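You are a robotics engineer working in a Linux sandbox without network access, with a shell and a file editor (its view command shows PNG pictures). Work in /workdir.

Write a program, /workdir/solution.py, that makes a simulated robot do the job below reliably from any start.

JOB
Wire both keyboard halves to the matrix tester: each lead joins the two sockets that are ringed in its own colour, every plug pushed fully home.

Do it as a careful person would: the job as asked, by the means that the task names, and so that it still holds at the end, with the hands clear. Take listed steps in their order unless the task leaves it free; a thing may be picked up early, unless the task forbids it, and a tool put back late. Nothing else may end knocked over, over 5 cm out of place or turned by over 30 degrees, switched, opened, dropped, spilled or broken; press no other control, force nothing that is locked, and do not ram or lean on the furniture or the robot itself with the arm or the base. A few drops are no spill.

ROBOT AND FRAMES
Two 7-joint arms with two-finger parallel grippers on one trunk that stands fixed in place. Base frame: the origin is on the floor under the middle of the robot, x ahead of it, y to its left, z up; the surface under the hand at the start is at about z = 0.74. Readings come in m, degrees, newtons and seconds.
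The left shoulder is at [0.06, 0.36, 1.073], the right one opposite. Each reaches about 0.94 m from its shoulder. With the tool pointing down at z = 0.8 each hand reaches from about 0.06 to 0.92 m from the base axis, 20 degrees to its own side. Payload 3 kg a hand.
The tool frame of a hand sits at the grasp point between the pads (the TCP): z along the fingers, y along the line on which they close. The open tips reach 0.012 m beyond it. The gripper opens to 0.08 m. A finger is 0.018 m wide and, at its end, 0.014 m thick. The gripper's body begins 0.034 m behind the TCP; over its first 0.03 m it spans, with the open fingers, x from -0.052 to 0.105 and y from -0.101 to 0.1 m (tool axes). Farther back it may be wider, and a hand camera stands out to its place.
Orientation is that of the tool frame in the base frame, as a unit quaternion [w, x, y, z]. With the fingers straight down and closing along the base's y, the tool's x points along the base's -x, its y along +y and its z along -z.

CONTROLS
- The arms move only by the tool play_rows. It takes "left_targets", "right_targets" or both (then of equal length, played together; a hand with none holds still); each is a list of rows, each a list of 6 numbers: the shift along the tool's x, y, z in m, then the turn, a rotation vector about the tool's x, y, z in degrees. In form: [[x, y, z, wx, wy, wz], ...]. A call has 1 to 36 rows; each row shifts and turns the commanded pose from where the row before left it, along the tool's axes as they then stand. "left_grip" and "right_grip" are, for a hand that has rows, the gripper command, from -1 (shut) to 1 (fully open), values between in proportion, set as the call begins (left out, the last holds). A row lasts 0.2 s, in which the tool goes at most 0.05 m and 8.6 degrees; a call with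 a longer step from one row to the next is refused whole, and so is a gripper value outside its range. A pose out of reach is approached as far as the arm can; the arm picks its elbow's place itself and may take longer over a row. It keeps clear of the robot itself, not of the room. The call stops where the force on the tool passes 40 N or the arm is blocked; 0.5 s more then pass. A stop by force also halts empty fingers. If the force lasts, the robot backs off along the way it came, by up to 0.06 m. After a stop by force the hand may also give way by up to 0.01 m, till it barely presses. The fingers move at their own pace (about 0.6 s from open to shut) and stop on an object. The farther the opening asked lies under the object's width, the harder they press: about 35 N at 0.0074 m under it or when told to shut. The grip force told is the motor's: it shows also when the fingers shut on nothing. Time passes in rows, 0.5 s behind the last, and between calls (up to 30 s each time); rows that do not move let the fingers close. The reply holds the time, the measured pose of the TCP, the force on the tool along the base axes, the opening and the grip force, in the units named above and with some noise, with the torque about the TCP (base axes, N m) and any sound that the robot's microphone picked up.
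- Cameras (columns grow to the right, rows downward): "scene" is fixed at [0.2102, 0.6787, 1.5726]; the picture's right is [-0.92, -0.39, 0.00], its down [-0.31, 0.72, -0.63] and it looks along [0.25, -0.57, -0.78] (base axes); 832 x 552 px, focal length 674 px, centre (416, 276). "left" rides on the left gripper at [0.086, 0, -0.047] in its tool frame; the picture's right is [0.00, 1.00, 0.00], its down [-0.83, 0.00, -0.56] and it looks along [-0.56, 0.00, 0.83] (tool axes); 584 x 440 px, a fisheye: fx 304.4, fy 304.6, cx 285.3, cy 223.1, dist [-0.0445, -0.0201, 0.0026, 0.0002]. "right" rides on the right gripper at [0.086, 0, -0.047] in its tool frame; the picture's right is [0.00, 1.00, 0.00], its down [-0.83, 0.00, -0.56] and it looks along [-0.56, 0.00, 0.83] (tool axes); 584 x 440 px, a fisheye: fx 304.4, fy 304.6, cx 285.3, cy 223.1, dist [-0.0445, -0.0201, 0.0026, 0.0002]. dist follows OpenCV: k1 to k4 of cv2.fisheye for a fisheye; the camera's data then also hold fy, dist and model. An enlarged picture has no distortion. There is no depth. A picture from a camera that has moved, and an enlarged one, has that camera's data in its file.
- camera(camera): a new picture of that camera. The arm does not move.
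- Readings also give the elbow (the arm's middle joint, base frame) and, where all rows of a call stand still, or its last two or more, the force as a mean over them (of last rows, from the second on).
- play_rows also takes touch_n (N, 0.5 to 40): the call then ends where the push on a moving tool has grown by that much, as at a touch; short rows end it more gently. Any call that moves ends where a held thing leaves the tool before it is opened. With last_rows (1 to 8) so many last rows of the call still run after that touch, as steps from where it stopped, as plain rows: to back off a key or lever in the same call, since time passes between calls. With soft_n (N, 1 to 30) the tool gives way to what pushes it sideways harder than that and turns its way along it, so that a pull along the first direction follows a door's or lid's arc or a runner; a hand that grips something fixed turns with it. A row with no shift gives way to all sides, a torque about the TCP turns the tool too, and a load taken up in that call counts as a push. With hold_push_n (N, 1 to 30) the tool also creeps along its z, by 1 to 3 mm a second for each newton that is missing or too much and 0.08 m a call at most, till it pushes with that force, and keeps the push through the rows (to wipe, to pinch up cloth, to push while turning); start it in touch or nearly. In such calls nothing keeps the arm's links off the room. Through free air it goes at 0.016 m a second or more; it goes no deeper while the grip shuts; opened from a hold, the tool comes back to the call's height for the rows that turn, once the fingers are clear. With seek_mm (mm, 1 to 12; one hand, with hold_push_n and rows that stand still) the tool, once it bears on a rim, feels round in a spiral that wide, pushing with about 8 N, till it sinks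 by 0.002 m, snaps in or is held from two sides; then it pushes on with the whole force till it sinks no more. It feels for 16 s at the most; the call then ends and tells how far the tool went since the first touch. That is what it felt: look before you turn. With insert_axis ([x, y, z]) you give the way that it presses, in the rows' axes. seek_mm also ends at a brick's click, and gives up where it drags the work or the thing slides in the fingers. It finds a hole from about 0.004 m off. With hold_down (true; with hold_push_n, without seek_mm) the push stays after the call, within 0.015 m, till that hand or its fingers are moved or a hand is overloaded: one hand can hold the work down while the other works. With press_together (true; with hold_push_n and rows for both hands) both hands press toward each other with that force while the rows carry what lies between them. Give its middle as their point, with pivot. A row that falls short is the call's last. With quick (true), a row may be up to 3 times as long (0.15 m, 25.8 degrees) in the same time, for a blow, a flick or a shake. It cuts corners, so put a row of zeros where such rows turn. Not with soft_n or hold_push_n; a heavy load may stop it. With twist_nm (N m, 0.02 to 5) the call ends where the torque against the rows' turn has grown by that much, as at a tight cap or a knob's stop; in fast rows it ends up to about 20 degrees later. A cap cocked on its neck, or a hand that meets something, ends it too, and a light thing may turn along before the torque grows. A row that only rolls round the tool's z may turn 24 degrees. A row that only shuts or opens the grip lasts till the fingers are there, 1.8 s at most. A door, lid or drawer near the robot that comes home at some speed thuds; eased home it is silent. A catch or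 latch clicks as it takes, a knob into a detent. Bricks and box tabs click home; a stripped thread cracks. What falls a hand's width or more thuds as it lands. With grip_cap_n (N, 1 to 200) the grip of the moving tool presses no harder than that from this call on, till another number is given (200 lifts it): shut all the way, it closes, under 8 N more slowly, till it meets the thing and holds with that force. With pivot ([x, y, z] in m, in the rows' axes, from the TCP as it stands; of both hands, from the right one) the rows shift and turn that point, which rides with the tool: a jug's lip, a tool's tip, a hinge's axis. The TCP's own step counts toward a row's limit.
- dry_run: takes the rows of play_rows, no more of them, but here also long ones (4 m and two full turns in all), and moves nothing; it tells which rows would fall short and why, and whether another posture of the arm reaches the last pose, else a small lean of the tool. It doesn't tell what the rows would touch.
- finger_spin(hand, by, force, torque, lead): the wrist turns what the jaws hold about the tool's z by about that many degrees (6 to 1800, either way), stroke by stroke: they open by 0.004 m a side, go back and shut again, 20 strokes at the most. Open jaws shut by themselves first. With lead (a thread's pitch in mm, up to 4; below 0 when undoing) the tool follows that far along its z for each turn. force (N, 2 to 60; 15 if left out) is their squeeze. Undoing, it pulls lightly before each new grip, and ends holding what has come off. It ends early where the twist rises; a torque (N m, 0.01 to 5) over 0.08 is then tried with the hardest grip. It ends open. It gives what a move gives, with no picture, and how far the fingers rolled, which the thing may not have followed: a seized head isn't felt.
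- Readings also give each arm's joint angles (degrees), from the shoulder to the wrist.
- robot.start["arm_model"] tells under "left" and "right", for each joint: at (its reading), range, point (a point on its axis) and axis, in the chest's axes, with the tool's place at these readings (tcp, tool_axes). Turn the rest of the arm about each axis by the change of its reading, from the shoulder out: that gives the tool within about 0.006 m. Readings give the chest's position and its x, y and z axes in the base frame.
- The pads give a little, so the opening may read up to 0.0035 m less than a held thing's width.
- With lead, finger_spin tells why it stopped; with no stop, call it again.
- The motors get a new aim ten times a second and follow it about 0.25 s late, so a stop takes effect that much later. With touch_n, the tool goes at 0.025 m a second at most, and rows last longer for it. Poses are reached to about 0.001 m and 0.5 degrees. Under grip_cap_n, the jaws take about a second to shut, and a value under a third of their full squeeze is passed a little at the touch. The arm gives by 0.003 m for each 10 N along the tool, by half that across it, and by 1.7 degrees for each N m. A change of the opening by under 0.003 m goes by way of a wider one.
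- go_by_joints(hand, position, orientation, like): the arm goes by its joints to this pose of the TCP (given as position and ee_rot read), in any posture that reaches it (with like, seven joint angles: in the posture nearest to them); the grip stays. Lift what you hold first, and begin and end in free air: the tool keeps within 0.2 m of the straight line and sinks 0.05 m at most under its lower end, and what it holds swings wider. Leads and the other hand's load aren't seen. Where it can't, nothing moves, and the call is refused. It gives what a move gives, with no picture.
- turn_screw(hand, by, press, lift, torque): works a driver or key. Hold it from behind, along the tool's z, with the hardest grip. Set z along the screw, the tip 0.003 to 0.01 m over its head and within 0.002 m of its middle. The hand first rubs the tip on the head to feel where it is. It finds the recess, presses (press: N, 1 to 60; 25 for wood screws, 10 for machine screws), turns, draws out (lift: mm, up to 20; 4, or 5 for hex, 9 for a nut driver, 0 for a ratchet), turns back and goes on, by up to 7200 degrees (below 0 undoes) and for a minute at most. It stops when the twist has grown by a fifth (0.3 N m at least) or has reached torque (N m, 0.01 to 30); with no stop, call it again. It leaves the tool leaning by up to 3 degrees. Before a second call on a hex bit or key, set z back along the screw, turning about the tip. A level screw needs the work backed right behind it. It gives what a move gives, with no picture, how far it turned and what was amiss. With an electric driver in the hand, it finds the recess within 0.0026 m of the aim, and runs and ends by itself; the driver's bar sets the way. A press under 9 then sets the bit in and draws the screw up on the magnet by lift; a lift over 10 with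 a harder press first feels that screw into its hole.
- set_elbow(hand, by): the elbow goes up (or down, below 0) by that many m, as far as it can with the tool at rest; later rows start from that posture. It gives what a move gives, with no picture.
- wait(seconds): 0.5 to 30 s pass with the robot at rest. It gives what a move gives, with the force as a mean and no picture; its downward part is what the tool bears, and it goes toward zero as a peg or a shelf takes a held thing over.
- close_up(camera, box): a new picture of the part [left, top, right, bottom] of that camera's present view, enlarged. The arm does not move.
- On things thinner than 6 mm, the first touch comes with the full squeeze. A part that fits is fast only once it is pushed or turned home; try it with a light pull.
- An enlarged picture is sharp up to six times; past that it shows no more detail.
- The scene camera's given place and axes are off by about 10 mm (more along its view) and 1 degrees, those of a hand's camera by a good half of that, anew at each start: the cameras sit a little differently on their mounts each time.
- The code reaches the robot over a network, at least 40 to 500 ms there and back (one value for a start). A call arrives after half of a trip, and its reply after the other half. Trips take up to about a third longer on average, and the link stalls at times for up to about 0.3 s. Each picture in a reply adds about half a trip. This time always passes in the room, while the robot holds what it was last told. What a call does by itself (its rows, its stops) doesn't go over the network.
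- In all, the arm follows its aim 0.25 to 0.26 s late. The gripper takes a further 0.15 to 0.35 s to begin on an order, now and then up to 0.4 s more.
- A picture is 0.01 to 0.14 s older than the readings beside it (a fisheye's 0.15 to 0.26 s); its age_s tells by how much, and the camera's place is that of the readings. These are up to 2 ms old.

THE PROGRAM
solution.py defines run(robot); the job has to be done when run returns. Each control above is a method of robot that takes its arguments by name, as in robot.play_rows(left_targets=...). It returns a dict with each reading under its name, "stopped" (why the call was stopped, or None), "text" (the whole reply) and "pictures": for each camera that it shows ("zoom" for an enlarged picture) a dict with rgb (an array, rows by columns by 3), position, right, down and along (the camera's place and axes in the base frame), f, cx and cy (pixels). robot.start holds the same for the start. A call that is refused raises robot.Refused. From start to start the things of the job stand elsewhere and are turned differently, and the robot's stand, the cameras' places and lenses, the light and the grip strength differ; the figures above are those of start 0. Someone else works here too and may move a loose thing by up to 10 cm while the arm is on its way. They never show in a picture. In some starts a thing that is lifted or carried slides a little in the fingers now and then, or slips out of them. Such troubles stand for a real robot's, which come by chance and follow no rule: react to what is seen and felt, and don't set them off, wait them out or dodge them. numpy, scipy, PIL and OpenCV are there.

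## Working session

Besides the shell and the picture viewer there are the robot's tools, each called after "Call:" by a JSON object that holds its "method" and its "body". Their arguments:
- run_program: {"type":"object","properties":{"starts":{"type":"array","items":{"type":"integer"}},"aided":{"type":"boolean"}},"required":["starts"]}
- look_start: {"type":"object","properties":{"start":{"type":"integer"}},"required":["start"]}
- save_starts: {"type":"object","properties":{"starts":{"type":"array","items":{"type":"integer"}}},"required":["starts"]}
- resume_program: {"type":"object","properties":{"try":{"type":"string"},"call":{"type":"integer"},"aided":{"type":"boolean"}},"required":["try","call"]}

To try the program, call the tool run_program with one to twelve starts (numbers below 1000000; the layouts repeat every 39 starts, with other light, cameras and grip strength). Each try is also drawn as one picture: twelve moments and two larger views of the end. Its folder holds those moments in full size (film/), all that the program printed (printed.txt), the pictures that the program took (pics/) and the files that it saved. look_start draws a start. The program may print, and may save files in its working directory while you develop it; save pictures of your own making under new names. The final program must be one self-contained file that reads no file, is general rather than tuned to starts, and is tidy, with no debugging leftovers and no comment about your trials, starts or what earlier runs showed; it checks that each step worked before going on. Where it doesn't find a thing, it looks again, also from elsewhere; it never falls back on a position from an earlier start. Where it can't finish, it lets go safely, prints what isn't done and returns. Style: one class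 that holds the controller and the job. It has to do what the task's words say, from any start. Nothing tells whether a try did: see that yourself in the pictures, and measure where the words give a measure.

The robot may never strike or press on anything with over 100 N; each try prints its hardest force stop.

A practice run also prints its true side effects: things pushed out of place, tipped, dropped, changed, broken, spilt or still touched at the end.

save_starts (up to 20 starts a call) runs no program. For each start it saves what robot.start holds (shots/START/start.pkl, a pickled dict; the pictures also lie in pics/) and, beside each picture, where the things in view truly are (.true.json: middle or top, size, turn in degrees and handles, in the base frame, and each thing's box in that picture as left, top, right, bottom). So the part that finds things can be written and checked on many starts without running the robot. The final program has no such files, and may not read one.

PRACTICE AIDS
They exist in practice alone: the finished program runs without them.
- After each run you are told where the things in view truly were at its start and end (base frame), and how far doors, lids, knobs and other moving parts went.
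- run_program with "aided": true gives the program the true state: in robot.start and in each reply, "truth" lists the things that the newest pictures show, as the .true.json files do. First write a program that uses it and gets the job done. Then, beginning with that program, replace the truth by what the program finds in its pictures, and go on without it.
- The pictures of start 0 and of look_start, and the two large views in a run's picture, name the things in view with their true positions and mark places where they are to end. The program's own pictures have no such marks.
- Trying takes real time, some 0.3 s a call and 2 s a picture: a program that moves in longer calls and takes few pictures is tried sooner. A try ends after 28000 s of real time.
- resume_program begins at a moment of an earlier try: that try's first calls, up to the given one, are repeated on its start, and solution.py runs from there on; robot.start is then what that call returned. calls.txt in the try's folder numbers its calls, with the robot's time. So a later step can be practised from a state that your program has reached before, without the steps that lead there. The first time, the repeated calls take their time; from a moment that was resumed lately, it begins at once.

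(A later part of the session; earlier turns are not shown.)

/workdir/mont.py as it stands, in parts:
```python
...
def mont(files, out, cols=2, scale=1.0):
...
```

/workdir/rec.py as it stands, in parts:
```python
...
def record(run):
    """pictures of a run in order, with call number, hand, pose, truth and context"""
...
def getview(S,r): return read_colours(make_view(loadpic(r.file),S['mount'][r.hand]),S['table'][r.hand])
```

```bash
cd /workdir && cat t14.py && cat rec.py && cat off.py && cat t16.py && cat exp.py && ls runs runs/007_start12 && ls runs/007_start12/film
```

```text
from rec import *
def stations(rows):
    return np.array(rows+[(b,r,180-t,k) for b,r,t,k in rows]).T[...,None]
R=BARREL_RADIUS-0.00005
HELD=stations([(0.0235,R,0,0),(0.0245,R,0,0)]+[(0.0003,R,t,-1) for t in (30,45,60,75,85)]+[(0.0254,R,t,1) for t in (-12,-24,-36)]+[(b,0.004-0.12*(b-0.026),0,0) for b in (0.031,0.0325,0.034,0.0355)])
def outline(view,noses,axes,margin,st):
    sight=unit(view.position-noses+axes*BARREL/2); side=unit(np.cross(axes,sight))
    top=np.cross(side,axes)*np.where((sight*axes).sum(-1,keepdims=True)<0,1,-1)
    back,radius,turn,end=st
    rim=np.cos(np.radians(turn))*side[:,None]+np.sin(np.radians(turn))*top[:,None]
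    return noses[:,None]-back*axes[:,None]+radius*rim+margin*unit(rim-end*np.abs(np.sin(np.radians(turn)))*axes[:,None]*1.5)
def refine(view,middle,yaw,climb,doubt,st=HELD,dbg=None):
    frame=heading([yaw,yaw+90,0],[0,0,90])
    def posed(x):
        x=np.atleast_2d(x); axes=heading(yaw+x[:,3],climb+x[:,4])
        return middle+x[:,:3]@frame+axes*BARREL/2,axes
    light=np.log(cv2.GaussianBlur(view.rgb,(0,0),1.5)+15)
    def step(x,a,b):
        return np.linalg.norm(sample(view,light,outline(view,*posed(x),b,st))-sample(view,light,outline(view,*posed(x),a,st)),axis=-1)
    tries=grid(spread(0.008,0.001),spread(0.001,0.001),spread(0.002,0.002),spread(4,2),spread(20,2.5))
    sc=np.sqrt(step(tries,-0.0005,0.0005)).mean(1)-0.004*np.log1p((tries/doubt)**2).sum(1)
    x=tries[sc.argmax()]; x0=x.copy()
    for reach in (0.0008,0.0004,0.0003):
        ms=spread(reach,0.00004)
        steps=np.array([step(x,m-0.0001,m+0.0001)[0] for m in ms])
        px=np.array([project(view,outline(view,*posed(x),m,st)[0]) for m in ms])
        edge=px[steps.argmax(0),np.arange(px.shape[1])]; nrm=unit(px[-1]-px[0])
        w=np.clip(steps.max(0)/0.15,0,1)
        def misses(x): return np.r_[w*((project(view,outline(view,*posed(x),0,st)[0])-edge)*nrm).sum(1)/1.0,x/doubt]
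        r=least_squares(misses,x,loss='cauchy',x_scale=doubt); x=r.x
    if dbg is not None: dbg.append((edge,project(view,outline(view,*posed(x),0,st)[0]),r.fun[:-5],x0))
    return x
if __name__=='__main__':
  ims=[];res=[]
  for run in ('007_start12','007_start0'):
    S,P=record(run)
    for r in P:
        if not r.zoom: continue
        v=getview(S,r); hand,held,sock=r.event[2]
        A=tool_axes(r.pose[3:]); nose=r.pose[:3]+A@np.array([-0.015,0,0.0075]); ax=heading(r.pose[3],r.pose[4]); mid=nose-ax*0.013
        dbg=[]; x=refine(v,mid,r.pose[3],r.pose[4],np.array([0.004,0.001,0.003,2,8]),dbg=dbg)
        m=mid+x[:3]@heading([r.pose[3],r.pose[3]+90,0],[0,0,90]); cl=r.pose[4]+x[4]; c=m+0.002*heading(r.pose[3]+x[3],cl)
        t=min(r.truth,key=lambda t:np.linalg.norm(t[0]-c)) if r.truth else None
        print(run[-2:],r.n,COLOURS[held.colour],'x',x*[1e3,1e3,1e3,1,1],'climb %.1f'%cl,'err' ,t and (c-t[0])*1e3,t and t[1]-90,'rms %.2f'%np.median(abs(dbg[0][2])))
        res.append(dbg[0][2])
        im=np.ascontiguousarray((255*(v.rgb[...,::-1]/255)**0.7).astype(np.uint8))
        for q in dbg[0][1]: cv2.circle(im,tuple(np.round(q).astype(int)),2,(0,255,0) if held.colour!=3 else (0,0,255),-1)
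        ims.append(im[:400,180:380])
  print(np.median(res,0)); mont(ims[::2][:28],'view/a.png',7,0.9)
import re,ast
from off import *
np.set_printoptions(suppress=True,precision=2,linewidth=200)
def record(run):
    """pictures of a run in order, with call number, hand, pose, truth and context"""
    S=pickle.load(open(f'runs/{run}/state.pkl','rb'))
    files=[f for f in sorted(glob.glob(f'runs/{run}/pics/*.png'),key=lambda f:int(os.path.basename(f).split('_')[0])) if not os.path.basename(f).startswith('000_')]
    out=[]; ctx=None; L=open(f'runs/{run}/log.txt').read().split('\n')
    for i,l in enumerate(L):
        if l.startswith('> '): ctx=l.split()[1]
        m=re.match(r"  #(\d+) (camera|close_up) (.*)",l)
        if m and len(out)<len(files):
            n=int(m[1]); hand=ast.literal_eval(m[3])['camera']
            tr=ast.literal_eval(L[i+1].strip()[6:]) if L[i+1].startswith('     truth') else []
            ev=[e for e in S['events'] if e[1]<n]
            out.append(Record(n=n,hand=hand,file=files[len(out)],ctx=ctx,truth=tr,pose=S['pics'].get(n,{}).get(hand),event=ev[-1] if ev else None,zoom=m[2]=='close_up'))
    return S,out
def getview(S,r): return read_colours(make_view(loadpic(r.file),S['mount'][r.hand]),S['table'][r.hand])
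import pickle,json,time,sys,glob,os
exec(open('/workdir/src/a_head.py').read()+open('/workdir/src/b_vision.py').read()+open('/workdir/src/c_plan.py').read()+open('/workdir/src/d_job.py').read())
from mont import mont
def loadpic(png):
    d=json.load(open(png[:-4]+'.json')); d['rgb']=cv2.imread(png)[...,::-1].astype(np.float32); return d
from rec import *
S=pickle.load(open('runs/007_start0/state.pkl','rb'))
v=make_view(loadpic(glob.glob('runs/008_start0/pics/*zoom.png')[0]),S['mount']['left'])
r=0.00005; a=np.arange(-0.03,0.025,r); b=np.arange(-0.01,0.01,r)
P=np.array([0.523,0.335,0.746])+a[None,:,None]*heading(88)+b[:,None,None]*heading(-2)
im=np.ascontiguousarray((255*(sample(v,v.rgb,P)[...,::-1]/255)**0.7).astype(np.uint8))
for k in range(0,1100,20): cv2.line(im,(k,0),(k,12 if k%100==0 else 5),(0,0,0),1)
for k in range(0,400,20): cv2.line(im,(0,k),(12 if k%100==0 else 5,k),(0,0,0),1)
cv2.imwrite('view/a.png',im)

def run(robot):
    w=Wiring(robot)
    w.play('left',np.array([0.42,0.47,1.08,0,0,0]))
    for n,p in [(1, [0.422, -0.4699, 1.08, 0.0001, 0.1146, 0.1146]), (17, [0.4512, -0.1478, 1.0514, 0.0, 0.0, 0.0]), (19, [0.5712, -0.2221, 0.9078, -0.4582, 0.1141, 0.115]), (21, [0.5729, -0.2098, 0.8972, 74.4, -10.1, -0.2382]), (23, [0.5964, -0.2202, 0.8867, -0.584, 24.8, 0.0112]), (27, [0.5738, -0.232, 0.8977, -75.6, -9.7, -0.0015]), (29, [0.6006, -0.2202, 0.8845, -0.5443, -20.2, -0.2133]), (31, [0.4201, -0.4693, 1.0807, 0.1145, 0.1145, -0.1147]), (191, [0.5659, -0.2497, 0.9871, -0.0927, -20.1, -0.1328]), (194, [0.5347, -0.4084, 0.8414, -102.3, -0.1785, 0.1437]), (200, [0.5657, -0.2506, 0.9869, -0.2257, -19.9, -0.0396]), (203, [0.5789, -0.0677, 0.84, 82.9, -0.219, -8.2]), (209, [0.5659, -0.2498, 0.9867, 0.0, -19.9, 0.0]), (212, [0.5326, -0.5253, 0.841, -102.5, -0.0894,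 0.0717]), (221, [0.5155, -0.3049, 1.1421, 66.1, 10.1, -0.0117]), (222, [0.6179, -0.0716, 0.7842, -0.1345, 10.2, -0.2181]), (236, [0.5321, -0.0726, 0.7888, -0.1454, 10.4, -0.3319]), (240, [0.5671, -0.2514, 0.9856, 0.0, -20.1, 0.0]), (243, [0.5362, -0.4077, 0.8391, -100.0, 0.3369, -0.1332]), (251, [0.5592, -0.3924, 1.1385, 75.5, 0.0205, -0.1607]), (252, [0.6207, -0.1456, 0.7829, -0.1146, -0.1146, -0.0001]), (262, [0.566, -0.2512, 0.9856, 0.0, -19.9, 0.0]), (265, [0.5424, -0.4151, 0.8375, -83.8, -0.0766, 0.0853]), (273, [0.6148, -0.3705, 0.8398, -8.8, -2.8, 0.0167]), (278, [0.6302, -0.1278, 0.8628, -0.2292, -0.0007, 0.3438]), (280, [0.6285, -0.3112, 0.8615, -0.2292, -0.0007, 0.3438]), (283, [0.5304, -0.3865, 0.9643, -0.1132, 0.458, 0.3442])]:
        p=np.array(p); p[2]=max(p[2],0.85)
        w.play('right',p,step=0.03); log('        elbow',n,w.readings['right_elbow'],w.readings['right_joint angles'])
        if w.readings['right_elbow'][1]<-0.46:
            r=w.call('set_elbow',hand='right',by=0.2); log('        elbow',n,w.readings['right_elbow'],w.readings['right_joint angles'],r['time_s'])
runs:
002_start1
003_start0
004_start0
005_start0
006_start0
007_start0
007_start12
007_start2
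008_start0
009_start0

runs/007_start12:
calls.txt
film
film.png
log.txt
pics
printed.txt
solution.py
state.pkl
00_0s.png
01_44s.png
02_75s.png
03_111s.png
04_142s.png
05_203s.png
06_259s.png
07_357s.png
08_439s.png
09_613s.png
10_720s.png
11_823s.png
```

View /workdir/start0/pics/000_scene.png

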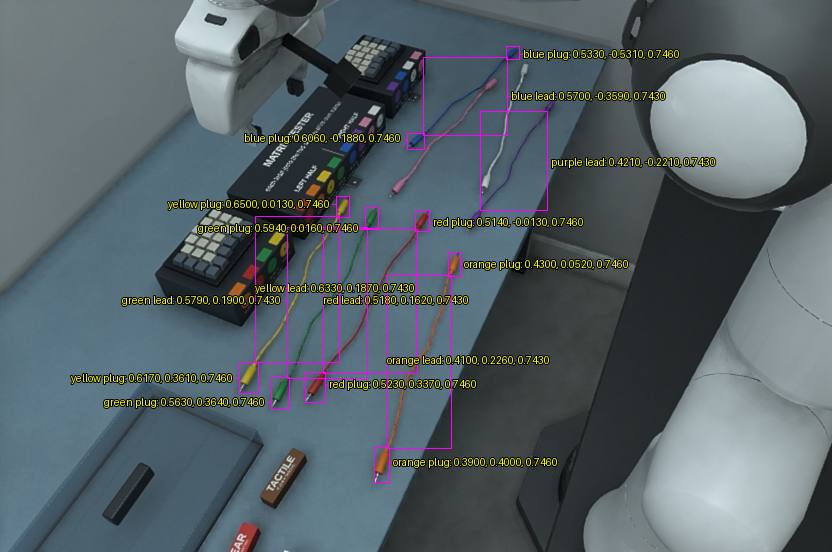

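View /workdir/runs/007_start12/film.png

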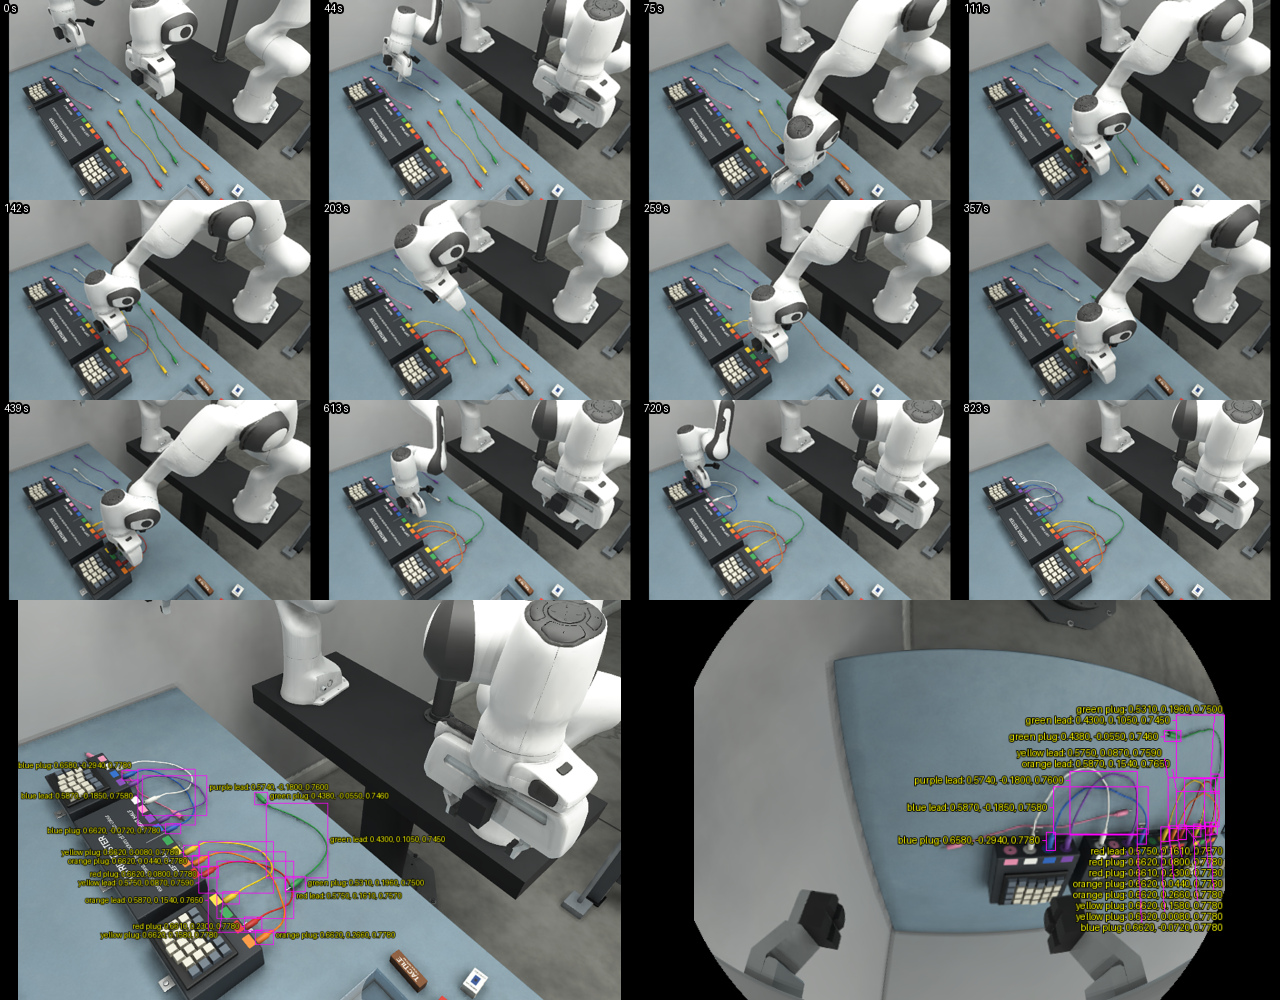

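```bash
cd /workdir && sed -n 30,150p runs/007_start12/log.txt | cut -c1-230
```

```text
  #26 camera {'camera': 'right'}
  #27 t=49/66 r 14 rows (0.5835 -0.2312 0.8966 -75.2 -10.2 -0.1548) err [-0.5  1.6 -0.4 -0.2 -0.2 -0.2] F [0.5, 0.2, -0.4] w 0.08  
  #28 camera {'camera': 'right'}
  #29 t=52/70 r 13 rows (0.6119 -0.2210 0.8848 -0.0200 -20.1 0.1128) err [-0.2  1.   0.2 -0.  -0.1  0.1] F [0.1, 0.4, 0.0] w 0.08  
  #30 camera {'camera': 'right'}
< calibrate_hand [{origin=(0.6733 -0.0521 0.7398) yaw=-0.1395}, [[(27.2 57.0 105.2), (28.3 52.0 92.6), (25.4 55.5 102.8)...], [(63.9 40.9 92.4), (57.3 38.5 81.7), (62.2 40.0 91.4)...], [(127.5 76.4 95.5), (114.4 70.5 86.9), (124.5
> survey left 0.2
  #31 t=60/82 r 10 rows (0.4182 -0.4689 1.0818 -0.0001 -0.1146 0.1146) err [-1.8  1.1  1.8 -0.  -0.1  0.1] F [0.7, 0.4, 0.4] w 0.08  
  #32 t=64/85 l 11 rows (0.5704 0.1491 0.9870 -0.2655 -20.0 0.1858) err [ 1.4 -0.4  0.4 -0.1 -0.   0.2] F [-0.4, -0.4, 0.4] w 0.0799 left_grip=1.0  
  #33 camera {'camera': 'left'}
> choose {} [{hand=left u=0.315 centre=(0.6744 0.2653 0.7785) seated=False colour=1}, {hand=left u=0.279 centre=(0.6743 0.2293 0.7785) seated=False colour=0}, {hand=left u=0.243 centre=(0.6743 0.1933 0.7785) seated=False colour=3}
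    clutter red {colour=0 middle=(0.5988 0.0138 0.7461) yaw=-90 climb=0 match=0.996} (np.False_, np.False_)
    clutter red {colour=0 middle=(0.6104 0.3583 0.7461) yaw=88.5 climb=0 match=0.9953} (np.False_, np.False_)
    clutter red {colour=0 middle=(0.5988 0.0138 0.7461) yaw=-90 climb=0 match=0.996} (np.False_, np.False_)
    clutter red {colour=0 middle=(0.6104 0.3583 0.7461) yaw=88.5 climb=0 match=0.9953} (np.False_, np.False_)
    clutter orange {colour=1 middle=(0.4094 0.0791 0.7461) yaw=-102.5 climb=0 match=0.9941} (np.False_, np.False_)
    clutter orange {colour=1 middle=(0.4342 0.4214 0.7461) yaw=91.5 climb=0 match=0.9767} (np.False_, np.False_)
    clutter orange {colour=1 middle=(0.4094 0.0791 0.7461) yaw=-102.5 climb=0 match=0.9941} (np.False_, np.False_)
    clutter orange {colour=1 middle=(0.4342 0.4214 0.7461) yaw=91.5 climb=0 match=0.9767} (np.False_, np.False_)
    clutter yellow {colour=2 middle=(0.5615 0.3315 0.7461) yaw=85.5 climb=0 match=0.9936} (np.False_, np.False_)
    clutter yellow {colour=2 middle=(0.5237 -0.0113 0.7461) yaw=-96 climb=0 match=0.9907} (np.False_, np.False_)
    clutter yellow {colour=2 middle=(0.5615 0.3315 0.7461) yaw=85.5 climb=0 match=0.9936} (np.False_, np.False_)
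    clutter yellow {colour=2 middle=(0.5237 -0.0113 0.7461) yaw=-96 climb=0 match=0.9907} (np.False_, np.False_)
    clutter green {colour=3 middle=(0.4257 -0.0096 0.7461) yaw=-104 climb=0 match=0.9983} (np.False_, np.False_)
    clutter green {colour=3 middle=(0.5025 0.3257 0.7461) yaw=77.5 climb=0 match=0.9907} (np.False_, np.False_)
    clutter green {colour=3 middle=(0.4257 -0.0096 0.7461) yaw=-104 climb=0 match=0.9983} (np.False_, np.False_)
    clutter green {colour=3 middle=(0.5025 0.3257 0.7461) yaw=77.5 climb=0 match=0.9907} (np.False_, np.False_)
< choose [{hand=left pose=(0.6104 0.3563 0.7533 88.5 0.0000 0.0000) plug={colour=0 middle=(0.6104 0.3583 0.7461) yaw=88.5 climb=0 match=0.9953} socket={hand=left u=0.279 centre=(0.6743 0.2293 0.7785) seated=False colour=0} pitch=0
> pick {hand=left pose=(0.6104 0.3563 0.7533 88.5 0.0000 0.0000) plug={colour=0 middle=(0.6104 0.3583 0.7461) yaw=88.5 climb=0 match=0.9953} socket={hand=left u=0.279 centre=(0.6743 0.2293 0.7785) seated=False colour=0} pitch=0 co
  #34 dry True
  #35 t=72/97 l 15 rows (0.6095 0.3575 0.8416 88.5 -0.1621 -0.0021) err [-0.9  1.2  1.5  0.  -0.2 -0. ] F [-0.1, -0.2, -0.3] w 0.0192 left_grip=-0.525  
  #36 camera {'camera': 'left'}
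     truth [([0.597, 0.012, 0.746], 90), ([0.609, 0.361, 0.746], 90)]
    fit {colour=0 middle=(0.6100 0.3585 0.7461) yaw=88.5 climb=0 match=1}
    clutter red {colour=0 middle=(0.6100 0.3585 0.7461) yaw=88.5 climb=0 match=1} (np.False_, np.False_)
  #37 t=74/101 l 3 rows (0.6068 0.3570 0.7848 88.4 -0.1620 -0.0023) err [-3.2  0.5  1.5 -0.1 -0.2 -0. ] F [-0.7, -0.5, -0.2] w 0.0192  
  #38 camera {'camera': 'left'}
     truth [([0.597, 0.012, 0.746], 90), ([0.609, 0.361, 0.746], 90)]
    fit {colour=0 middle=(0.6100 0.3587 0.7465) yaw=88.5 climb=-7 match=1}
  #39 t=76/105 l 1 rows (0.6115 0.3564 0.7679 88.9 -1.7842 0.1444) err [-1.6 -0.1  1.4  0.2  0.1  0.1] F [-0.1, -0.6, 0.6] w 0.0192  
  #40 t=77/106 l 3 rows (0.6101 0.3591 0.7531 88.4 -2.1 -0.3538) err [-1.5  2.   0.5  0.1 -0.  -0.2] F [0.5, 0.3, 0.6] w 0.0192 touch_n=4  
  #41 t=78/107 l 1 rows (0.6099 0.3566 0.7535 88.4 -1.7847 0.1368) err [-1.6  1.6 -0.   0.   0.2 -0.1] F [0.8, 0.6, 0.5] w 0.0192 touch_n=4  
  #42 t=79/108 l 1 rows (0.6098 0.3566 0.7535 88.4 -1.7847 0.1368) err [-1.7  1.6 -0.   0.   0.2 -0.1] F [-0.3, -0.7, 0.4] w 0.011 left_grip=-1.0  
< pick {colour=0 nose=(-0.0153 -0.0000 0.0081) pitch=5.215} cpu 0.8
> carry left {colour=0 nose=(-0.0153 -0.0000 0.0081) pitch=5.215} {hand=left u=0.279 centre=(0.6743 0.2293 0.7785) seated=False colour=0} {cost=1.1 point=(0.5639 -0.1002 0.7461) yaw=79.79}
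  #43 t=80/110 l 2 rows (0.6095 0.3564 0.7659 88.4 -1.7847 0.1368) err [-2.   1.4  0.4  0.   0.2 -0.1] F [0.5, -0.4, 0.6] w 0.011  
  #44 t=86/125 l 27 rows (0.5766 -0.0215 1.1399 79.6 5.5 -0.0726) err [-1.5 -0.1 -0.2 -0.2  0.2 -0.1] F [-0.6, 0.5, 0.0] w 0.011  
  #45 t=94/145 l 35 rows (0.6216 0.2300 0.7872 -0.1094 5.0 0.1195) err [-1.   0.5  1.2  0.1 -0.2  0.1] F [0.1, 0.3, -0.1] w 0.011  
> insert left {colour=0 nose=(-0.0153 -0.0000 0.0081) pitch=5.215} {hand=left u=0.279 centre=(0.6743 0.2293 0.7785) seated=False colour=0}
  #46 t=95/148 l 2 rows (0.6228 0.2298 0.7849 -0.1094 5.0 0.1195) err [-0.6  0.8  1.   0.2 -0.3  0.2] F [-0.1, 0.8, 0.0] w 0.011  
  #47 close_up {'camera': 'left', 'box': [215, 290, 355, 430]}
     truth [([0.528, -0.05, 0.746], 90), ([0.629, 0.23, 0.779], 98)]
    ring None
  #48 t=97/153 l 2 rows (0.6422 0.2306 0.7847 -0.5887 5.5 -0.3158) err [ 0.3  1.9  0.5 -0.2 -0.1 -0.1] F [-0.3, -0.2, -0.8] w 0.011  
  #49 t=97/156 l 1 rows (0.6413 0.2298 0.7857 -0.1094 5.0 0.1195) err [ 0.2  2.2  1.1 -0.1 -0.2  0. ] F [-0.3, 0.8, 0.3] w 0.011  
  #50 t=99/159 l 6 rows (0.6428 0.2291 0.7843 0.0049 4.9 0.1145) err [-5.4  1.9  0.3  0.1 -0.5  0.2] F [-0.5, 0.8, 0.0] w 0.011 touch_n=7 stopped in row 5 (left hand): the force on the tool changed by as much as was asked; the com
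  #51 t=100/162 l 1 rows (0.6400 0.2297 0.7859 -0.1096 4.9 0.1194) err [ 0.6  0.2  0.8  0.1 -0.3  0.1] F [0.9, 0.1, 0.3] w 0.011  
  #52 t=101/164 l 2 rows (0.6216 0.2289 0.7850 -0.4740 5.4 -0.3218) err [-0.1 -0.4  0.6 -0.2 -0.1 -0.2] F [-0.4, -0.2, 0.9] w 0.011  
  #53 close_up {'camera': 'left', 'box': [215, 290, 355, 430]}
     truth [([0.528, -0.05, 0.746], 90), ([0.627, 0.229, 0.779], 98)]
    ring None
  #54 t=102/169 l 2 rows (0.6410 0.2305 0.7860 0.0112 5.6 0.2289) err [-0.5  0.7 -0.5  0.1  0.3  0. ] F [-0.9, -0.1, -1.1] w 0.011  
  #55 t=103/171 l 1 rows (0.6420 0.2289 0.7873 0.0049 4.9 0.1145) err [ 0.2  0.1 -0.4  0.3  0.   0.1] F [-0.5, 0.6, 0.6] w 0.011  
  #56 t=104/174 l 6 rows (0.6428 0.2287 0.7867 -0.4487 4.7 0.2478) err [-5.4 -0.6 -0.8  0.  -0.5  0.4] F [-0.4, 0.0, -0.4] w 0.011 touch_n=7 stopped in row 3 (left hand): the force on the tool changed by as much as was asked; the 
  #57 t=105/176 l 1 rows (0.6396 0.2295 0.7885 0.0924 5.5 -0.4633) err [ 0.2  0.   1.4  0.3  0.3 -0.5] F [-0.2, 0.6, 0.1] w 0.011  
  #58 t=106/179 l 2 rows (0.6230 0.2295 0.7848 -0.4470 5.4 0.2504) err [ 0.9  0.   1.   0.1  0.5 -0.2] F [0.9, -0.2, 0.0] w 0.011  
  #59 close_up {'camera': 'left', 'box': [215, 290, 355, 430]}
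     truth [([0.528, -0.05, 0.746], 90), ([0.629, 0.23, 0.779], 98)]
    ring None
  #60 t=108/185 l 2 rows (0.6415 0.2296 0.7829 -0.0101 5.0 -0.2290) err [ 1.   0.2  0.8  0.3  0.3 -0.4] F [-0.8, 0.0, -0.3] w 0.011  
  #61 t=109/187 l 1 rows (0.6411 0.2299 0.7843 -0.3380 5.4 0.1306) err [ 0.8  0.6  1.9  0.1  0.5 -0.3] F [-0.3, 0.7, -1.0] w 0.011  
  #62 t=110/192 l 6 rows (0.6464 0.2298 0.7812 -0.1097 4.8 0.1193) err [-1.2  1.  -0.   0.2  0.1 -0.2] F [-3.8, 3.3, -0.5] w 0.011 touch_n=7  
> press_home left (0.6584 0.2294 0.7831 -0.2079 5.2 0.0000) {hand=left u=0.279 centre=(0.6743 0.2293 0.7785) seated=False colour=0}
  #63 t=113/197 l 8 rows (0.6563 0.2297 0.7820 -0.1025 4.0 0.3477) err [-9.3  0.9  0.8  0.2 -0.7  0. ] F [-28.6, 5.8, 8.1] w 0.011  snap
  #64 t=114/199 l 3 rows (0.6563 0.2297 0.7819 0.0085 4.2 0.2291) err [-1.2  0.9  0.7  0.3 -0.5 -0.1] F [-6.2, 4.2, 0.6] w 0.011  
  #65 t=116/201 l 1 rows (0.6562 0.2296 0.7822 0.0089 4.5 0.2291) err [-1.3  0.8  1.   0.3 -0.3 -0.1] F [-0.3, -0.4, 0.2] w 0.0189 left_grip=-0.525  
  #66 t=117/202 l 2 rows (0.6573 0.2292 0.8420 -0.4629 4.9 -0.0948) err [-0.2  0.4  1.9 -0.1  0.2 -0.4] F [0.3, -0.4, 0.1] w 0.0189  
> survey left 0.2
  #67 t=118/204 l 6 rows (0.5648 0.1496 0.9898 -0.0737 -19.7 -0.2455) err [-4.2  0.1  3.2  0.1  0.3 -0.2] F [-0.5, -0.6, 0.0] w 0.0799 left_grip=1.0  
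  #68 camera {'camera': 'left'}
     truth [([0.528, -0.05, 0.746], 90), ([0.661, 0.23, 0.778], 91)]
> choose {} [{hand=left u=0.129 centre=(0.6741 0.0793 0.7785) seated=False colour=0}]
    clutter red {colour=0 middle=(0.5289 -0.0494 0.7461) yaw=-91 climb=0 match=0.8992} (np.False_, np.False_)
< choose [{hand=left pose=(0.5290 -0.0474 0.7533 -91.0 0.0000 0.0000) plug={colour=0 middle=(0.5289 -0.0494 0.7461) yaw=-91 climb=0 match=0.8992} socket={hand=left u=0.129 centre=(0.6741 0.0793 0.7785) seated=False colour=0} pitch
> pick {hand=left pose=(0.5290 -0.0474 0.7533 -91.0 0.0000 0.0000) plug={colour=0 middle=(0.5289 -0.0494 0.7461) yaw=-91 climb=0 match=0.8992} socket={hand=left u=0.129 centre=(0.6741 0.0793 0.7785) seated=False colour=0} pitch=0 
  #69 dry True
  #70 t=123/211 l 15 rows (0.5297 -0.0473 0.8417 -91.0 0.2397 0.4072) err [0.7 0.1 1.6 0.  0.2 0.4] F [0.0, -0.5, 1.0] w 0.0189 left_grip=-0.525  
  #71 camera {'camera': 'left'}
     truth [([0.528, -0.05, 0.746], 90), ([0.661, 0.23, 0.778], 91)]
    fit {colour=0 middle=(0.5289 -0.0476 0.7461) yaw=-92.5 climb=0 match=0.998}
    clutter red {colour=0 middle=(0.5289 -0.0476 0.7461) yaw=-92.5 climb=0 match=0.998} (np.False_, np.False_)
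  #72 t=125/215 l 3 rows (0.5294 -0.0459 0.7849 -92.3 0.1556 0.3272) err [ 0.4 -0.3  1.6  0.2  0.2  0.3] F [0.0, 0.1, 0.2] w 0.0189  
  #73 camera {'camera': 'left'}
     truth [([0.528, -0.05, 0.746], 90), ([0.661, 0.23, 0.778], 91)]
    fit {colour=0 middle=(0.5288 -0.0499 0.7423) yaw=-92.5 climb=3 match=0.9995}
  #74 t=126/218 l 1 rows (0.5286 -0.0491 0.7669 -92.8 0.2371 0.2488) err [ 0.1 -1.5  1.7 -0.   0.4  0.6] F [0.4, -0.5, -0.4] w 0.0189  
  #75 t=128/220 l 3 rows (0.5288 -0.0469 0.7525 -92.3 -0.0762 -0.2446) err [-0.  -0.5  1.5  0.2  0.3  0.3] F [0.1, -0.4, -0.1] w 0.0189 touch_n=4  
  #76 t=129/222 l 1 rows (0.5289 -0.0469 0.7525 -92.3 -0.0762 -0.2446) err [ 0.1 -0.5  1.5  0.2  0.3  0.3] F [-0.6, -1.0, -0.5] w 0.0108 left_grip=-1.0  
< pick {colour=0 nose=(-0.0160 0.0000 0.0095) pitch=-3.076} cpu 0.9
> carry left {colour=0 nose=(-0.0160 0.0000 0.0095) pitch=-3.076} {hand=left u=0.129 centre=(0.6741 0.0793 0.7785) seated=False colour=0} None
  #77 t=130/225 l 2 rows (0.5294 -0.0456 0.7645 -92.4 -0.1586 -0.1654) err [0.6 0.8 1.5 0.  0.2 0.4] F [-0.4, -0.5, 0.0] w 0.0108  
  #78 t=134/235 l 20 rows (0.6235 0.0808 0.7883 -0.5640 -2.9 -0.3579) err [ 0.   1.3  2.3 -0.4  0.2 -0.4] F [0.8, 0.2, -1.1] w 0.0108  
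> insert left {colour=0 nose=(-0.0160 0.0000 0.0095) pitch=-3.076} {hand=left u=0.129 centre=(0.6741 0.0793 0.7785) seated=False colour=0}
  #79 t=135/237 l 2 rows (0.6227 0.0783 0.7881 -0.1059 -2.9 -0.3464) err [ 0.1  0.1  1.6 -0.3  0.4 -0.7] F [0.3, 0.4, 0.2] w 0.0108  
  #80 close_up {'camera': 'left', 'box': [215, 290, 355, 430]}
     truth [([0.625, 0.078, 0.782], 87), ([0.661, 0.23, 0.778], 91)]
    ring None
  #81 t=137/243 l 2 rows (0.6420 0.0801 0.7899 0.1056 -3.0 0.3465) err [ 0.5  0.7  2.7  0.1  0.5 -0.4] F [0.3, -0.4, -0.3] w 0.0108  
  #82 t=138/244 l 1 rows (0.6413 0.0794 0.7886 -0.0093 -3.1 0.3435) err [ 0.1  0.7  2.5  0.3  0.5 -0. ] F [0.7, -0.3, 0.1] w 0.0108  
  #83 t=140/247 l 6 rows (0.6459 0.0788 0.7888 -0.5633 -3.1 -0.3590) err [-2.6  0.   2.5 -0.1  0.5 -0.4] F [-0.9, -0.3, -0.6] w 0.0108 touch_n=7 stopped in row 6 (left hand): the force on the tool changed by as much as was asked; 
  #84 t=141/249 l 2 rows (0.6397 0.0795 0.7886 -0.4580 -3.4 -0.0137) err [ 0.1  0.  -0.2 -0.3 -0.4 -0. ] F [0.3, 0.1, 0.4] w 0.0108  
  #85 t=142/250 l 2 rows (0.6224 0.0794 0.7887 -0.0000 -2.7 0.0000) err [-0.1 -0.1 -0.3 -0.  -0.  -0. ] F [0.3, 0.3, 0.0] w 0.0108  
  #86 close_up {'camera': 'left', 'box': [215, 290, 355, 430]}
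     truth [([0.625, 0.079, 0.782], 87), ([0.661, 0.23, 0.778], 91)]
    ring None
  #87 t=143/255 l 2 rows (0.6423 0.0795 0.7911 -0.0029 -2.9 0.1145) err [ 0.5 -0.   0.   0.2  0.2  0.1] F [0.4, 0.3, 0.4] w 0.0108  
  #88 t=144/256 l 1 rows (0.6416 0.0790 0.7906 -0.5658 -3.3 -0.2456) err [ 0.5 -0.5 -0.2 -0.2 -0.1 -0.1] F [-0.1, 0.0, 0.4] w 0.0108  
  #89 t=146/259 l 6 rows (0.6460 0.0795 0.7905 -0.0030 -3.0 0.1145) err [-2.1 -0.4 -0.5  0.   0.  -0. ] F [-1.1, 0.5, 0.6] w 0.0108 touch_n=7 stopped in row 6 (left hand): the force on the tool changed by as much as was asked; the
  #90 t=147/261 l 2 rows (0.6396 0.0787 0.7915 -0.0030 -3.0 0.1145) err [-0.  -0.8  0.7  0.2  0.1  0.1] F [0.1, -0.5, -0.2] w 0.0108  
  #91 t=148/263 l 2 rows (0.6229 0.0797 0.7876 -0.5625 -3.3 -0.3601) err [ 0.3 -0.6 -0.5 -0.1 -0.1 -0.2] F [0.3, -0.8, 0.0] w 0.0108  
  #92 close_up {'camera': 'left', 'box': [215, 290, 355, 430]}
```

```bash
cd /workdir && cat > t17.py <<'E'
from rec import *
ims=[]
for run in ('007_start12','007_start0'):
    S,P=record(run)
    seen=set()
    for r in P:
        if not r.zoom or r.event[1] in seen: continue
        seen.add(r.event[1])
        v=getview(S,r)
        ims.append(np.ascontiguousarray((255*(v.rgb[...,::-1]/255)**0.7).astype(np.uint8)))
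        print(run,r.n,v.rgb.shape,v.focal)
mont(ims[:12],'view/a.png',4,0.6)
E
python3 t17.py | tail -30
```

```text
007_start12 47 (584, 584, 3) [912.3 912.3]
007_start12 80 (584, 584, 3) [912.3 912.3]
007_start12 115 (584, 584, 3) [912.3 912.3]
007_start12 136 (584, 584, 3) [912.3 912.3]
007_start12 158 (584, 584, 3) [912.3 912.3]
007_start12 214 (584, 584, 3) [912.3 912.3]
007_start12 247 (584, 584, 3) [912.3 912.3]
007_start12 282 (584, 584, 3) [912.3 912.3]
007_start12 329 (584, 584, 3) [912.3 912.3]
007_start12 370 (584, 584, 3) [912.3 912.3]
007_start12 412 (584, 584, 3) [912.3 912.3]
007_start12 434 (584, 584, 3) [912.3 912.3]
007_start12 455 (584, 584, 3) [912.3 912.3]
007_start12 478 (584, 584, 3) [912.3 912.3]
007_start12 500 (584, 584, 3) [912.3 912.3]
007_start12 534 (584, 584, 3) [912.3 912.3]
007_start0 46 (584, 584, 3) [912.3 912.3]
007_start0 68 (584, 584, 3) [912.3 912.3]
007_start0 90 (584, 584, 3) [912.3 912.3]
007_start0 137 (584, 584, 3) [912.3 912.3]
007_start0 170 (584, 584, 3) [912.3 912.3]
007_start0 224 (584, 584, 3) [912.3 912.3]
007_start0 254 (584, 584, 3) [912.3 912.3]
```

View /workdir/view/a.png

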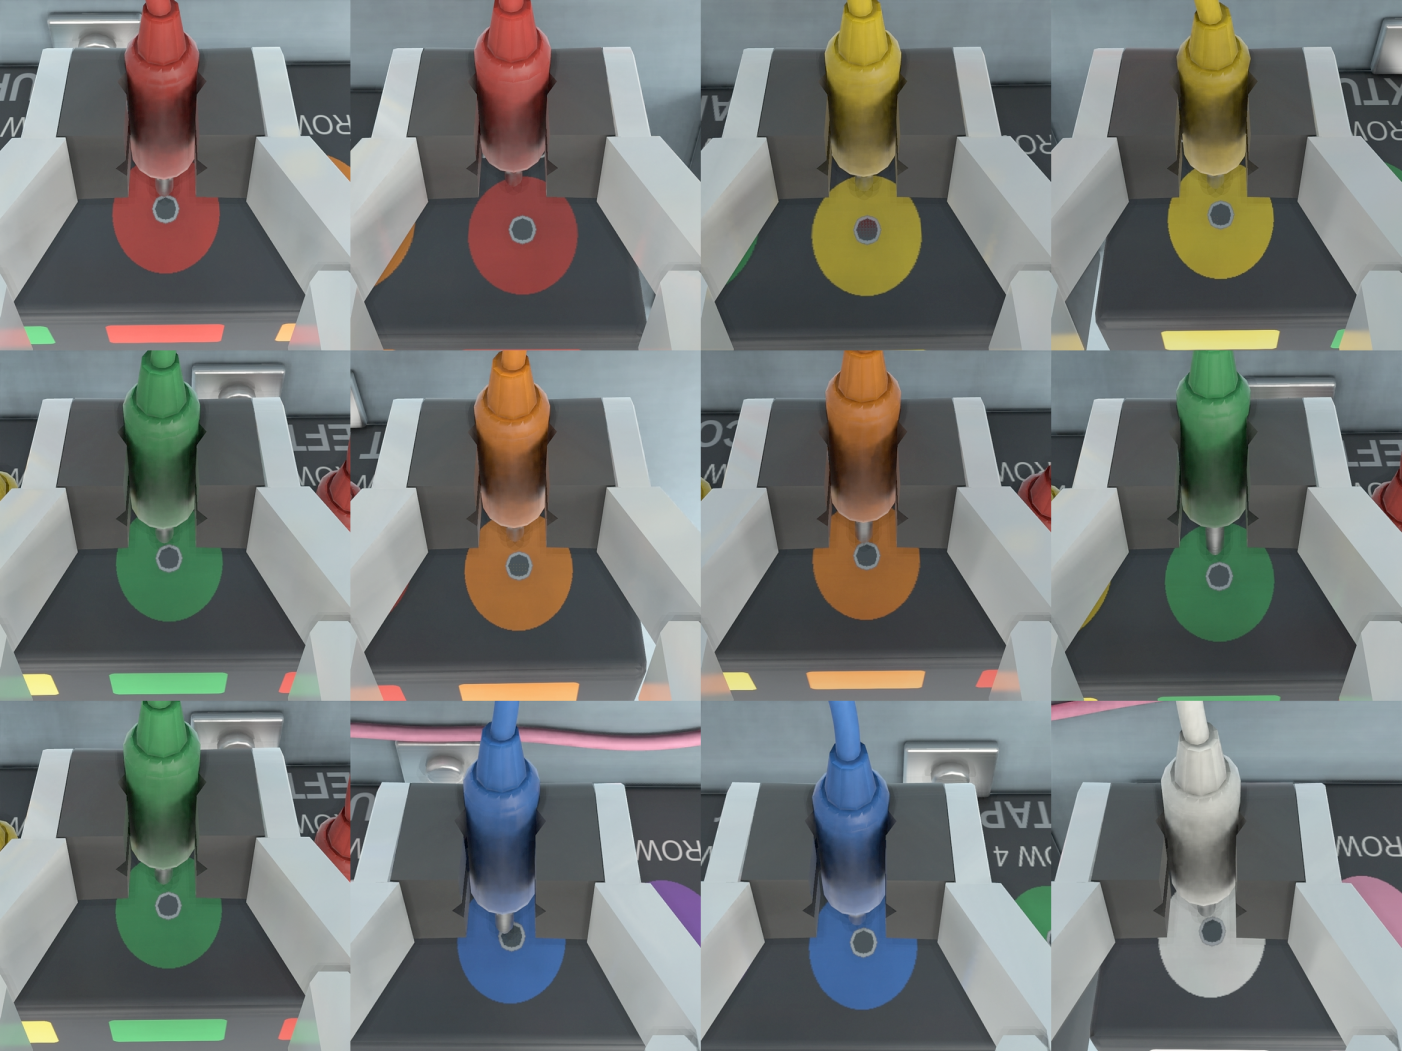

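```bash
cd /workdir && grep -l seek_mm runs/*/solution.py; cat t12.py; cat t7.py; cat t6.py | head -40; ls shots/0 shots/0/pics; python3 -c "
import json;d=json.load(open('shots/0/pics/000_scene.true.json'));
for t in (d if isinstance(d,list) else d['things']): print(str(t)[:200])"
```

```text
from off import *
from t6 import RIG
import t7
ORD=[1,0,3,2,0,1,2,3,4,5,6,7,5,4,7,6]
def fake(st):
    d=pickle.load(open(f'shots/{st}/start.pkl','rb')); fx,cy=RIG[st]
    w=Wiring(Record(start=d)); w.bench=Record(origin=np.array([fx,cy,0.74]),yaw=0)
    w.sockets=[Record(hand='left' if u>0 else 'right',u=u,centre=to_base(w.bench,u,0,SOCKET_H),seated=False,colour=c) for u,c in zip(SOCKET_U,ORD)]
    for a,b in itertools.permutations(w.sockets,2):
        if a.colour==b.colour: a.mate=b
    return w,d
if __name__=='__main__':
  for st in range(20):
    w,d=fake(st); b=w.bench
    for h in SIDE:
        p=dict(d['pictures'][h]); p['rgb']=p['rgb'].astype(np.float32); v=make_view(p,np.zeros(6))
        P=to_base(b,SIDE[h]*np.linspace(0.02,0.4,40)[None],np.linspace(0.03,0.2,30)[:,None]); c=sample(v,v.rgb,P).reshape(-1,3); T=np.median(c[c.max(1)>20],0)
        read_colours(v,T); ch=make_chart(v,b,sorted((-0.16*SIDE[h],0.58*SIDE[h])),(0.004,0.33))
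        t=time.time(); C=w.choose(ch,[s for s in w.sockets if s.hand==h])
        s=''; seen=set()
        for g in C:
            if g.plug.colour in seen: continue
            seen.add(g.plug.colour); u,dd,_=to_bench(b,g.plug.middle); lu,ld,_=to_bench(b,g.landing.point) if g.landing.cost<np.inf else (0,0,0)
            s+=' | %s %.1f %s(%.0f,%.0f) y%.0f p%.0f r%.0f s%.0f L%.1f(%.0f,%.0f)'%(COLOURS[g.plug.colour][:2],g.cost,g.hand[0],u*100,dd*100,*g.pose[3:],g.socket.u*100,g.landing.cost,lu*100,ld*100)
        print(st,h[0],'%.0fs'%(time.time()-t),s)
import pickle,json,time,sys
exec(open('src/a_head.py').read()+open('src/b_vision.py').read())
from t6 import RIG
from mont import mont
PAL=np.array([[255,0,0],[255,140,0],[255,255,0],[0,200,0],[0,80,255],[160,0,255],[255,130,200],[255,255,255]])
def draw(chart,plugs,k=1):
    rgb=sample(chart.view,chart.view.rgb,chart.points).clip(0,255)
    seg=np.einsum('chw,ck->hwk',chart.leads,PAL).clip(0,255)+(chart.taken*(chart.leads.max(0)<0.2))[...,None]*(50+40*chart.bulky[...,None])
    out=[]
    for im in (rgb,seg):
        im=np.ascontiguousarray(im.clip(0,255).astype(np.uint8)[:,::-1])
        if im is not rgb and len(out)==0:
          for p in plugs:
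            def px(P):
                u,d,_=to_bench(chart.bench,P); return int((chart.us[-1]-u)*1000),int((d-chart.ds[0])*1000)
            cv2.line(im,px(p.middle),px(p.middle+heading(p.yaw)*0.03),(0,0,0),1); cv2.circle(im,px(p.middle),2,(0,0,0),-1)
            cv2.putText(im,'%.2f'%p.match,px(p.middle+[0.008,0.01,0]),0,0.35,(0,0,0),1)
        out.append(im[...,::-1])
    return np.vstack(out)
if __name__=='__main__':
  ims=[]
  for st in range(20):
    d=pickle.load(open(f'shots/{st}/start.pkl','rb')); fx,cy=RIG[st]
    th=[t for t in json.load(open(f'shots/{st}/pics/000_scene.true.json'))['things'] if 'plug' in t['name']]
    for h in ('left','right'):
        t=time.time()
        v=make_view(d['pictures'][h],np.zeros(6)); b=find_bench(v)
        s=f'{st} {h[0]} '+('none' if b is None else '%4.0f %4.0f %4.1f'%((b.origin[0]-fx)*1e3,(b.origin[1]-cy)*1e3,b.yaw))
        b=Record(origin=np.array([fx,cy,0.74]),yaw=0)
        P=to_base(b,SIDE[h]*np.linspace(0.02,0.4,40)[None],np.linspace(0.03,0.2,30)[:,None]); c=sample(v,v.rgb,P).reshape(-1,3); T=np.median(c[c.max(1)>20],0)
        read_colours(v,T)
        ch=make_chart(v,b,sorted((-0.12*SIDE[h],0.56*SIDE[h])),(0.0,0.34))
        plugs=[p for k in (range(4) if h=='left' else range(4,8)) for p in find_plugs(ch,k)]
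        s+=' '+' '.join('%s%.2f'%(COLOURS[p.colour][:2],p.match) for p in plugs)
        print(s,'%.1fs'%(time.time()-t))
        ims.append(draw(ch,plugs))
  pickle.dump(ims,open('view/ims.pkl','wb'))
  mont([ims[i] for i in (3,5,13,23,28,32)],'view/a.png',3,0.9)
from lib import *
RIG={0:(.673,-.05),1:(.773,-.05),2:(.673,.05),3:(.573,.05),4:(.623,-.05),5:(.623,.05),6:(.673,0),7:(.723,0),8:(.773,-.05),9:(.723,0),10:(.573,-.05),11:(.773,-.05),12:(.673,-.05),13:(.773,-.05),14:(.773,-.05),15:(.523,0),16:(.773,-.05),17:(.723,0),18:(.723,0),19:(.723,0)}
if __name__=='__main__':
  canvas=np.full((900,1800,3),40,np.uint8)
  for st in range(20):
    d=pickle.load(open(f'shots/{st}/start.pkl','rb')); fx,cy=RIG[st]
    Ts=[]
    for h,y0 in (('left',cy+0.42),('right',cy-0.02)):
        c=Cam(d['pictures'][h])
        im=plane(c,(fx-0.025,y0,0.744),(0,-1,0),(-1,0,0),400,270,0.001).astype(np.float32)
        ok=cv2.erode((im.max(-1)>12).astype(np.uint8),np.ones((9,9)))>0
        T=np.median(im[ok],0); Ts.append(T)
        L=np.log((cv2.GaussianBlur(im,(0,0),0.8).clip(0)[ok]+4)/(T+4))
        col=im[ok].clip(0,255).astype(np.uint8)
        a=L[:,0]-L[:,1]; b=L[:,2]-L[:,1]; v=L[:,2]
        X=(350+a*220).astype(int).clip(0,899); Y=(300-b*250).astype(int).clip(0,899); canvas[Y,X]=col
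        X=(1250+a*220).astype(int).clip(900,1799); Y=(300-v*300).astype(int).clip(0,899); canvas[Y,X]=col
    print(st,np.round(Ts).astype(int).tolist(),end='; ')
  for k in np.arange(-1,2.1,0.5):
    for x0 in (350,1250): cv2.line(canvas,(int(x0+k*220),0),(int(x0+k*220),899),(90,90,90),1)
  for k in np.arange(-2,1.1,0.5):
    cv2.line(canvas,(0,int(300-k*250)),(899,int(300-k*250)),(90,90,90),1); cv2.line(canvas,(900,int(300-k*300)),(1799,int(300-k*300)),(90,90,90),1)
  cv2.imwrite('view/a.png',cv2.resize(canvas[...,::-1],None,fx=0.8,fy=0.8,interpolation=cv2.INTER_AREA))
shots/0:
pics
start.pkl

shots/0/pics:
000_left.json
000_left.png
000_left.true.json
000_right.json
000_right.png
000_right.true.json
000_scene.json
000_scene.png
000_scene.true.json
{'name': 'red lead', 'centre': [0.518, 0.162, 0.743], 'corners': [[0.514, 0.01, 0.746], [0.523, 0.314, 0.746], [0.523, 0.314, 0.746], [0.514, 0.01, 0.746]], 'top_z': 0.746, 'box': [323, 229, 417, 373]
{'name': 'red plug', 'centre': [0.514, -0.013, 0.746], 'size': [0.012, 0.012, 0.05], 'yaw': -2.0, 'tilt': 90, 'foot_top_z': [0.74, 0.752], 'box': [415, 210, 429, 231]}
{'name': 'red plug', 'centre': [0.523, 0.337, 0.746], 'size': [0.012, 0.012, 0.05], 'yaw': -2.0, 'tilt': 90, 'foot_top_z': [0.74, 0.752], 'box': [305, 372, 325, 402]}
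{'name': 'orange lead', 'centre': [0.41, 0.226, 0.743], 'corners': [[0.427, 0.075, 0.746], [0.393, 0.377, 0.746], [0.393, 0.377, 0.746], [0.427, 0.075, 0.746]], 'top_z': 0.746, 'box': [387, 275, 451, 
{'name': 'orange plug', 'centre': [0.43, 0.052, 0.746], 'size': [0.012, 0.012, 0.05], 'yaw': 6.0, 'tilt': 90, 'foot_top_z': [0.74, 0.752], 'box': [448, 252, 460, 276]}
{'name': 'orange plug', 'centre': [0.39, 0.4, 0.746], 'size': [0.012, 0.012, 0.05], 'yaw': 6.0, 'tilt': 90, 'foot_top_z': [0.74, 0.752], 'box': [374, 447, 389, 483]}
{'name': 'yellow lead', 'centre': [0.633, 0.187, 0.743], 'corners': [[0.648, 0.036, 0.746], [0.619, 0.338, 0.746], [0.619, 0.338, 0.746], [0.648, 0.036, 0.746]], 'top_z': 0.746, 'box': [255, 216, 339,
{'name': 'yellow plug', 'centre': [0.65, 0.013, 0.746], 'size': [0.012, 0.012, 0.05], 'yaw': 5.0, 'tilt': 90, 'foot_top_z': [0.74, 0.752], 'box': [336, 196, 349, 217]}
{'name': 'yellow plug', 'centre': [0.617, 0.361, 0.746], 'size': [0.012, 0.012, 0.05], 'yaw': 5.0, 'tilt': 90, 'foot_top_z': [0.74, 0.752], 'box': [239, 362, 258, 393]}
{'name': 'green lead', 'centre': [0.579, 0.19, 0.743], 'corners': [[0.592, 0.039, 0.746], [0.565, 0.341, 0.746], [0.565, 0.341, 0.746], [0.592, 0.039, 0.746]], 'top_z': 0.746, 'box': [287, 227, 367, 3
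{'name': 'green plug', 'centre': [0.594, 0.016, 0.746], 'size': [0.012, 0.012, 0.05], 'yaw': 2.0, 'tilt': 90, 'foot_top_z': [0.74, 0.752], 'box': [365, 207, 378, 228]}
{'name': 'green plug', 'centre': [0.563, 0.364, 0.746], 'size': [0.012, 0.012, 0.05], 'yaw': 5.0, 'tilt': 90, 'foot_top_z': [0.74, 0.752], 'box': [271, 377, 289, 409]}
{'name': 'blue lead', 'centre': [0.57, -0.359, 0.743], 'corners': [[0.601, -0.211, 0.746], [0.601, -0.211, 0.746], [0.538, -0.508, 0.746], [0.538, -0.508, 0.746]], 'top_z': 0.746, 'box': [423, 57, 507
{'name': 'blue plug', 'centre': [0.606, -0.188, 0.746], 'size': [0.012, 0.012, 0.05], 'yaw': -12.0, 'tilt': 90, 'foot_top_z': [0.74, 0.752], 'box': [407, 133, 424, 149]}
{'name': 'blue plug', 'centre': [0.533, -0.531, 0.746], 'size': [0.012, 0.012, 0.05], 'yaw': -12.0, 'tilt': 90, 'foot_top_z': [0.74, 0.752], 'box': [506, 46, 519, 59]}
{'name': 'purple lead', 'centre': [0.421, -0.221, 0.743], 'corners': [[0.433, -0.069, 0.746], [0.433, -0.069, 0.746], [0.41, -0.372, 0.746], [0.41, -0.372, 0.746]], 'top_z': 0.746, 'box': [480, 111, 5
```

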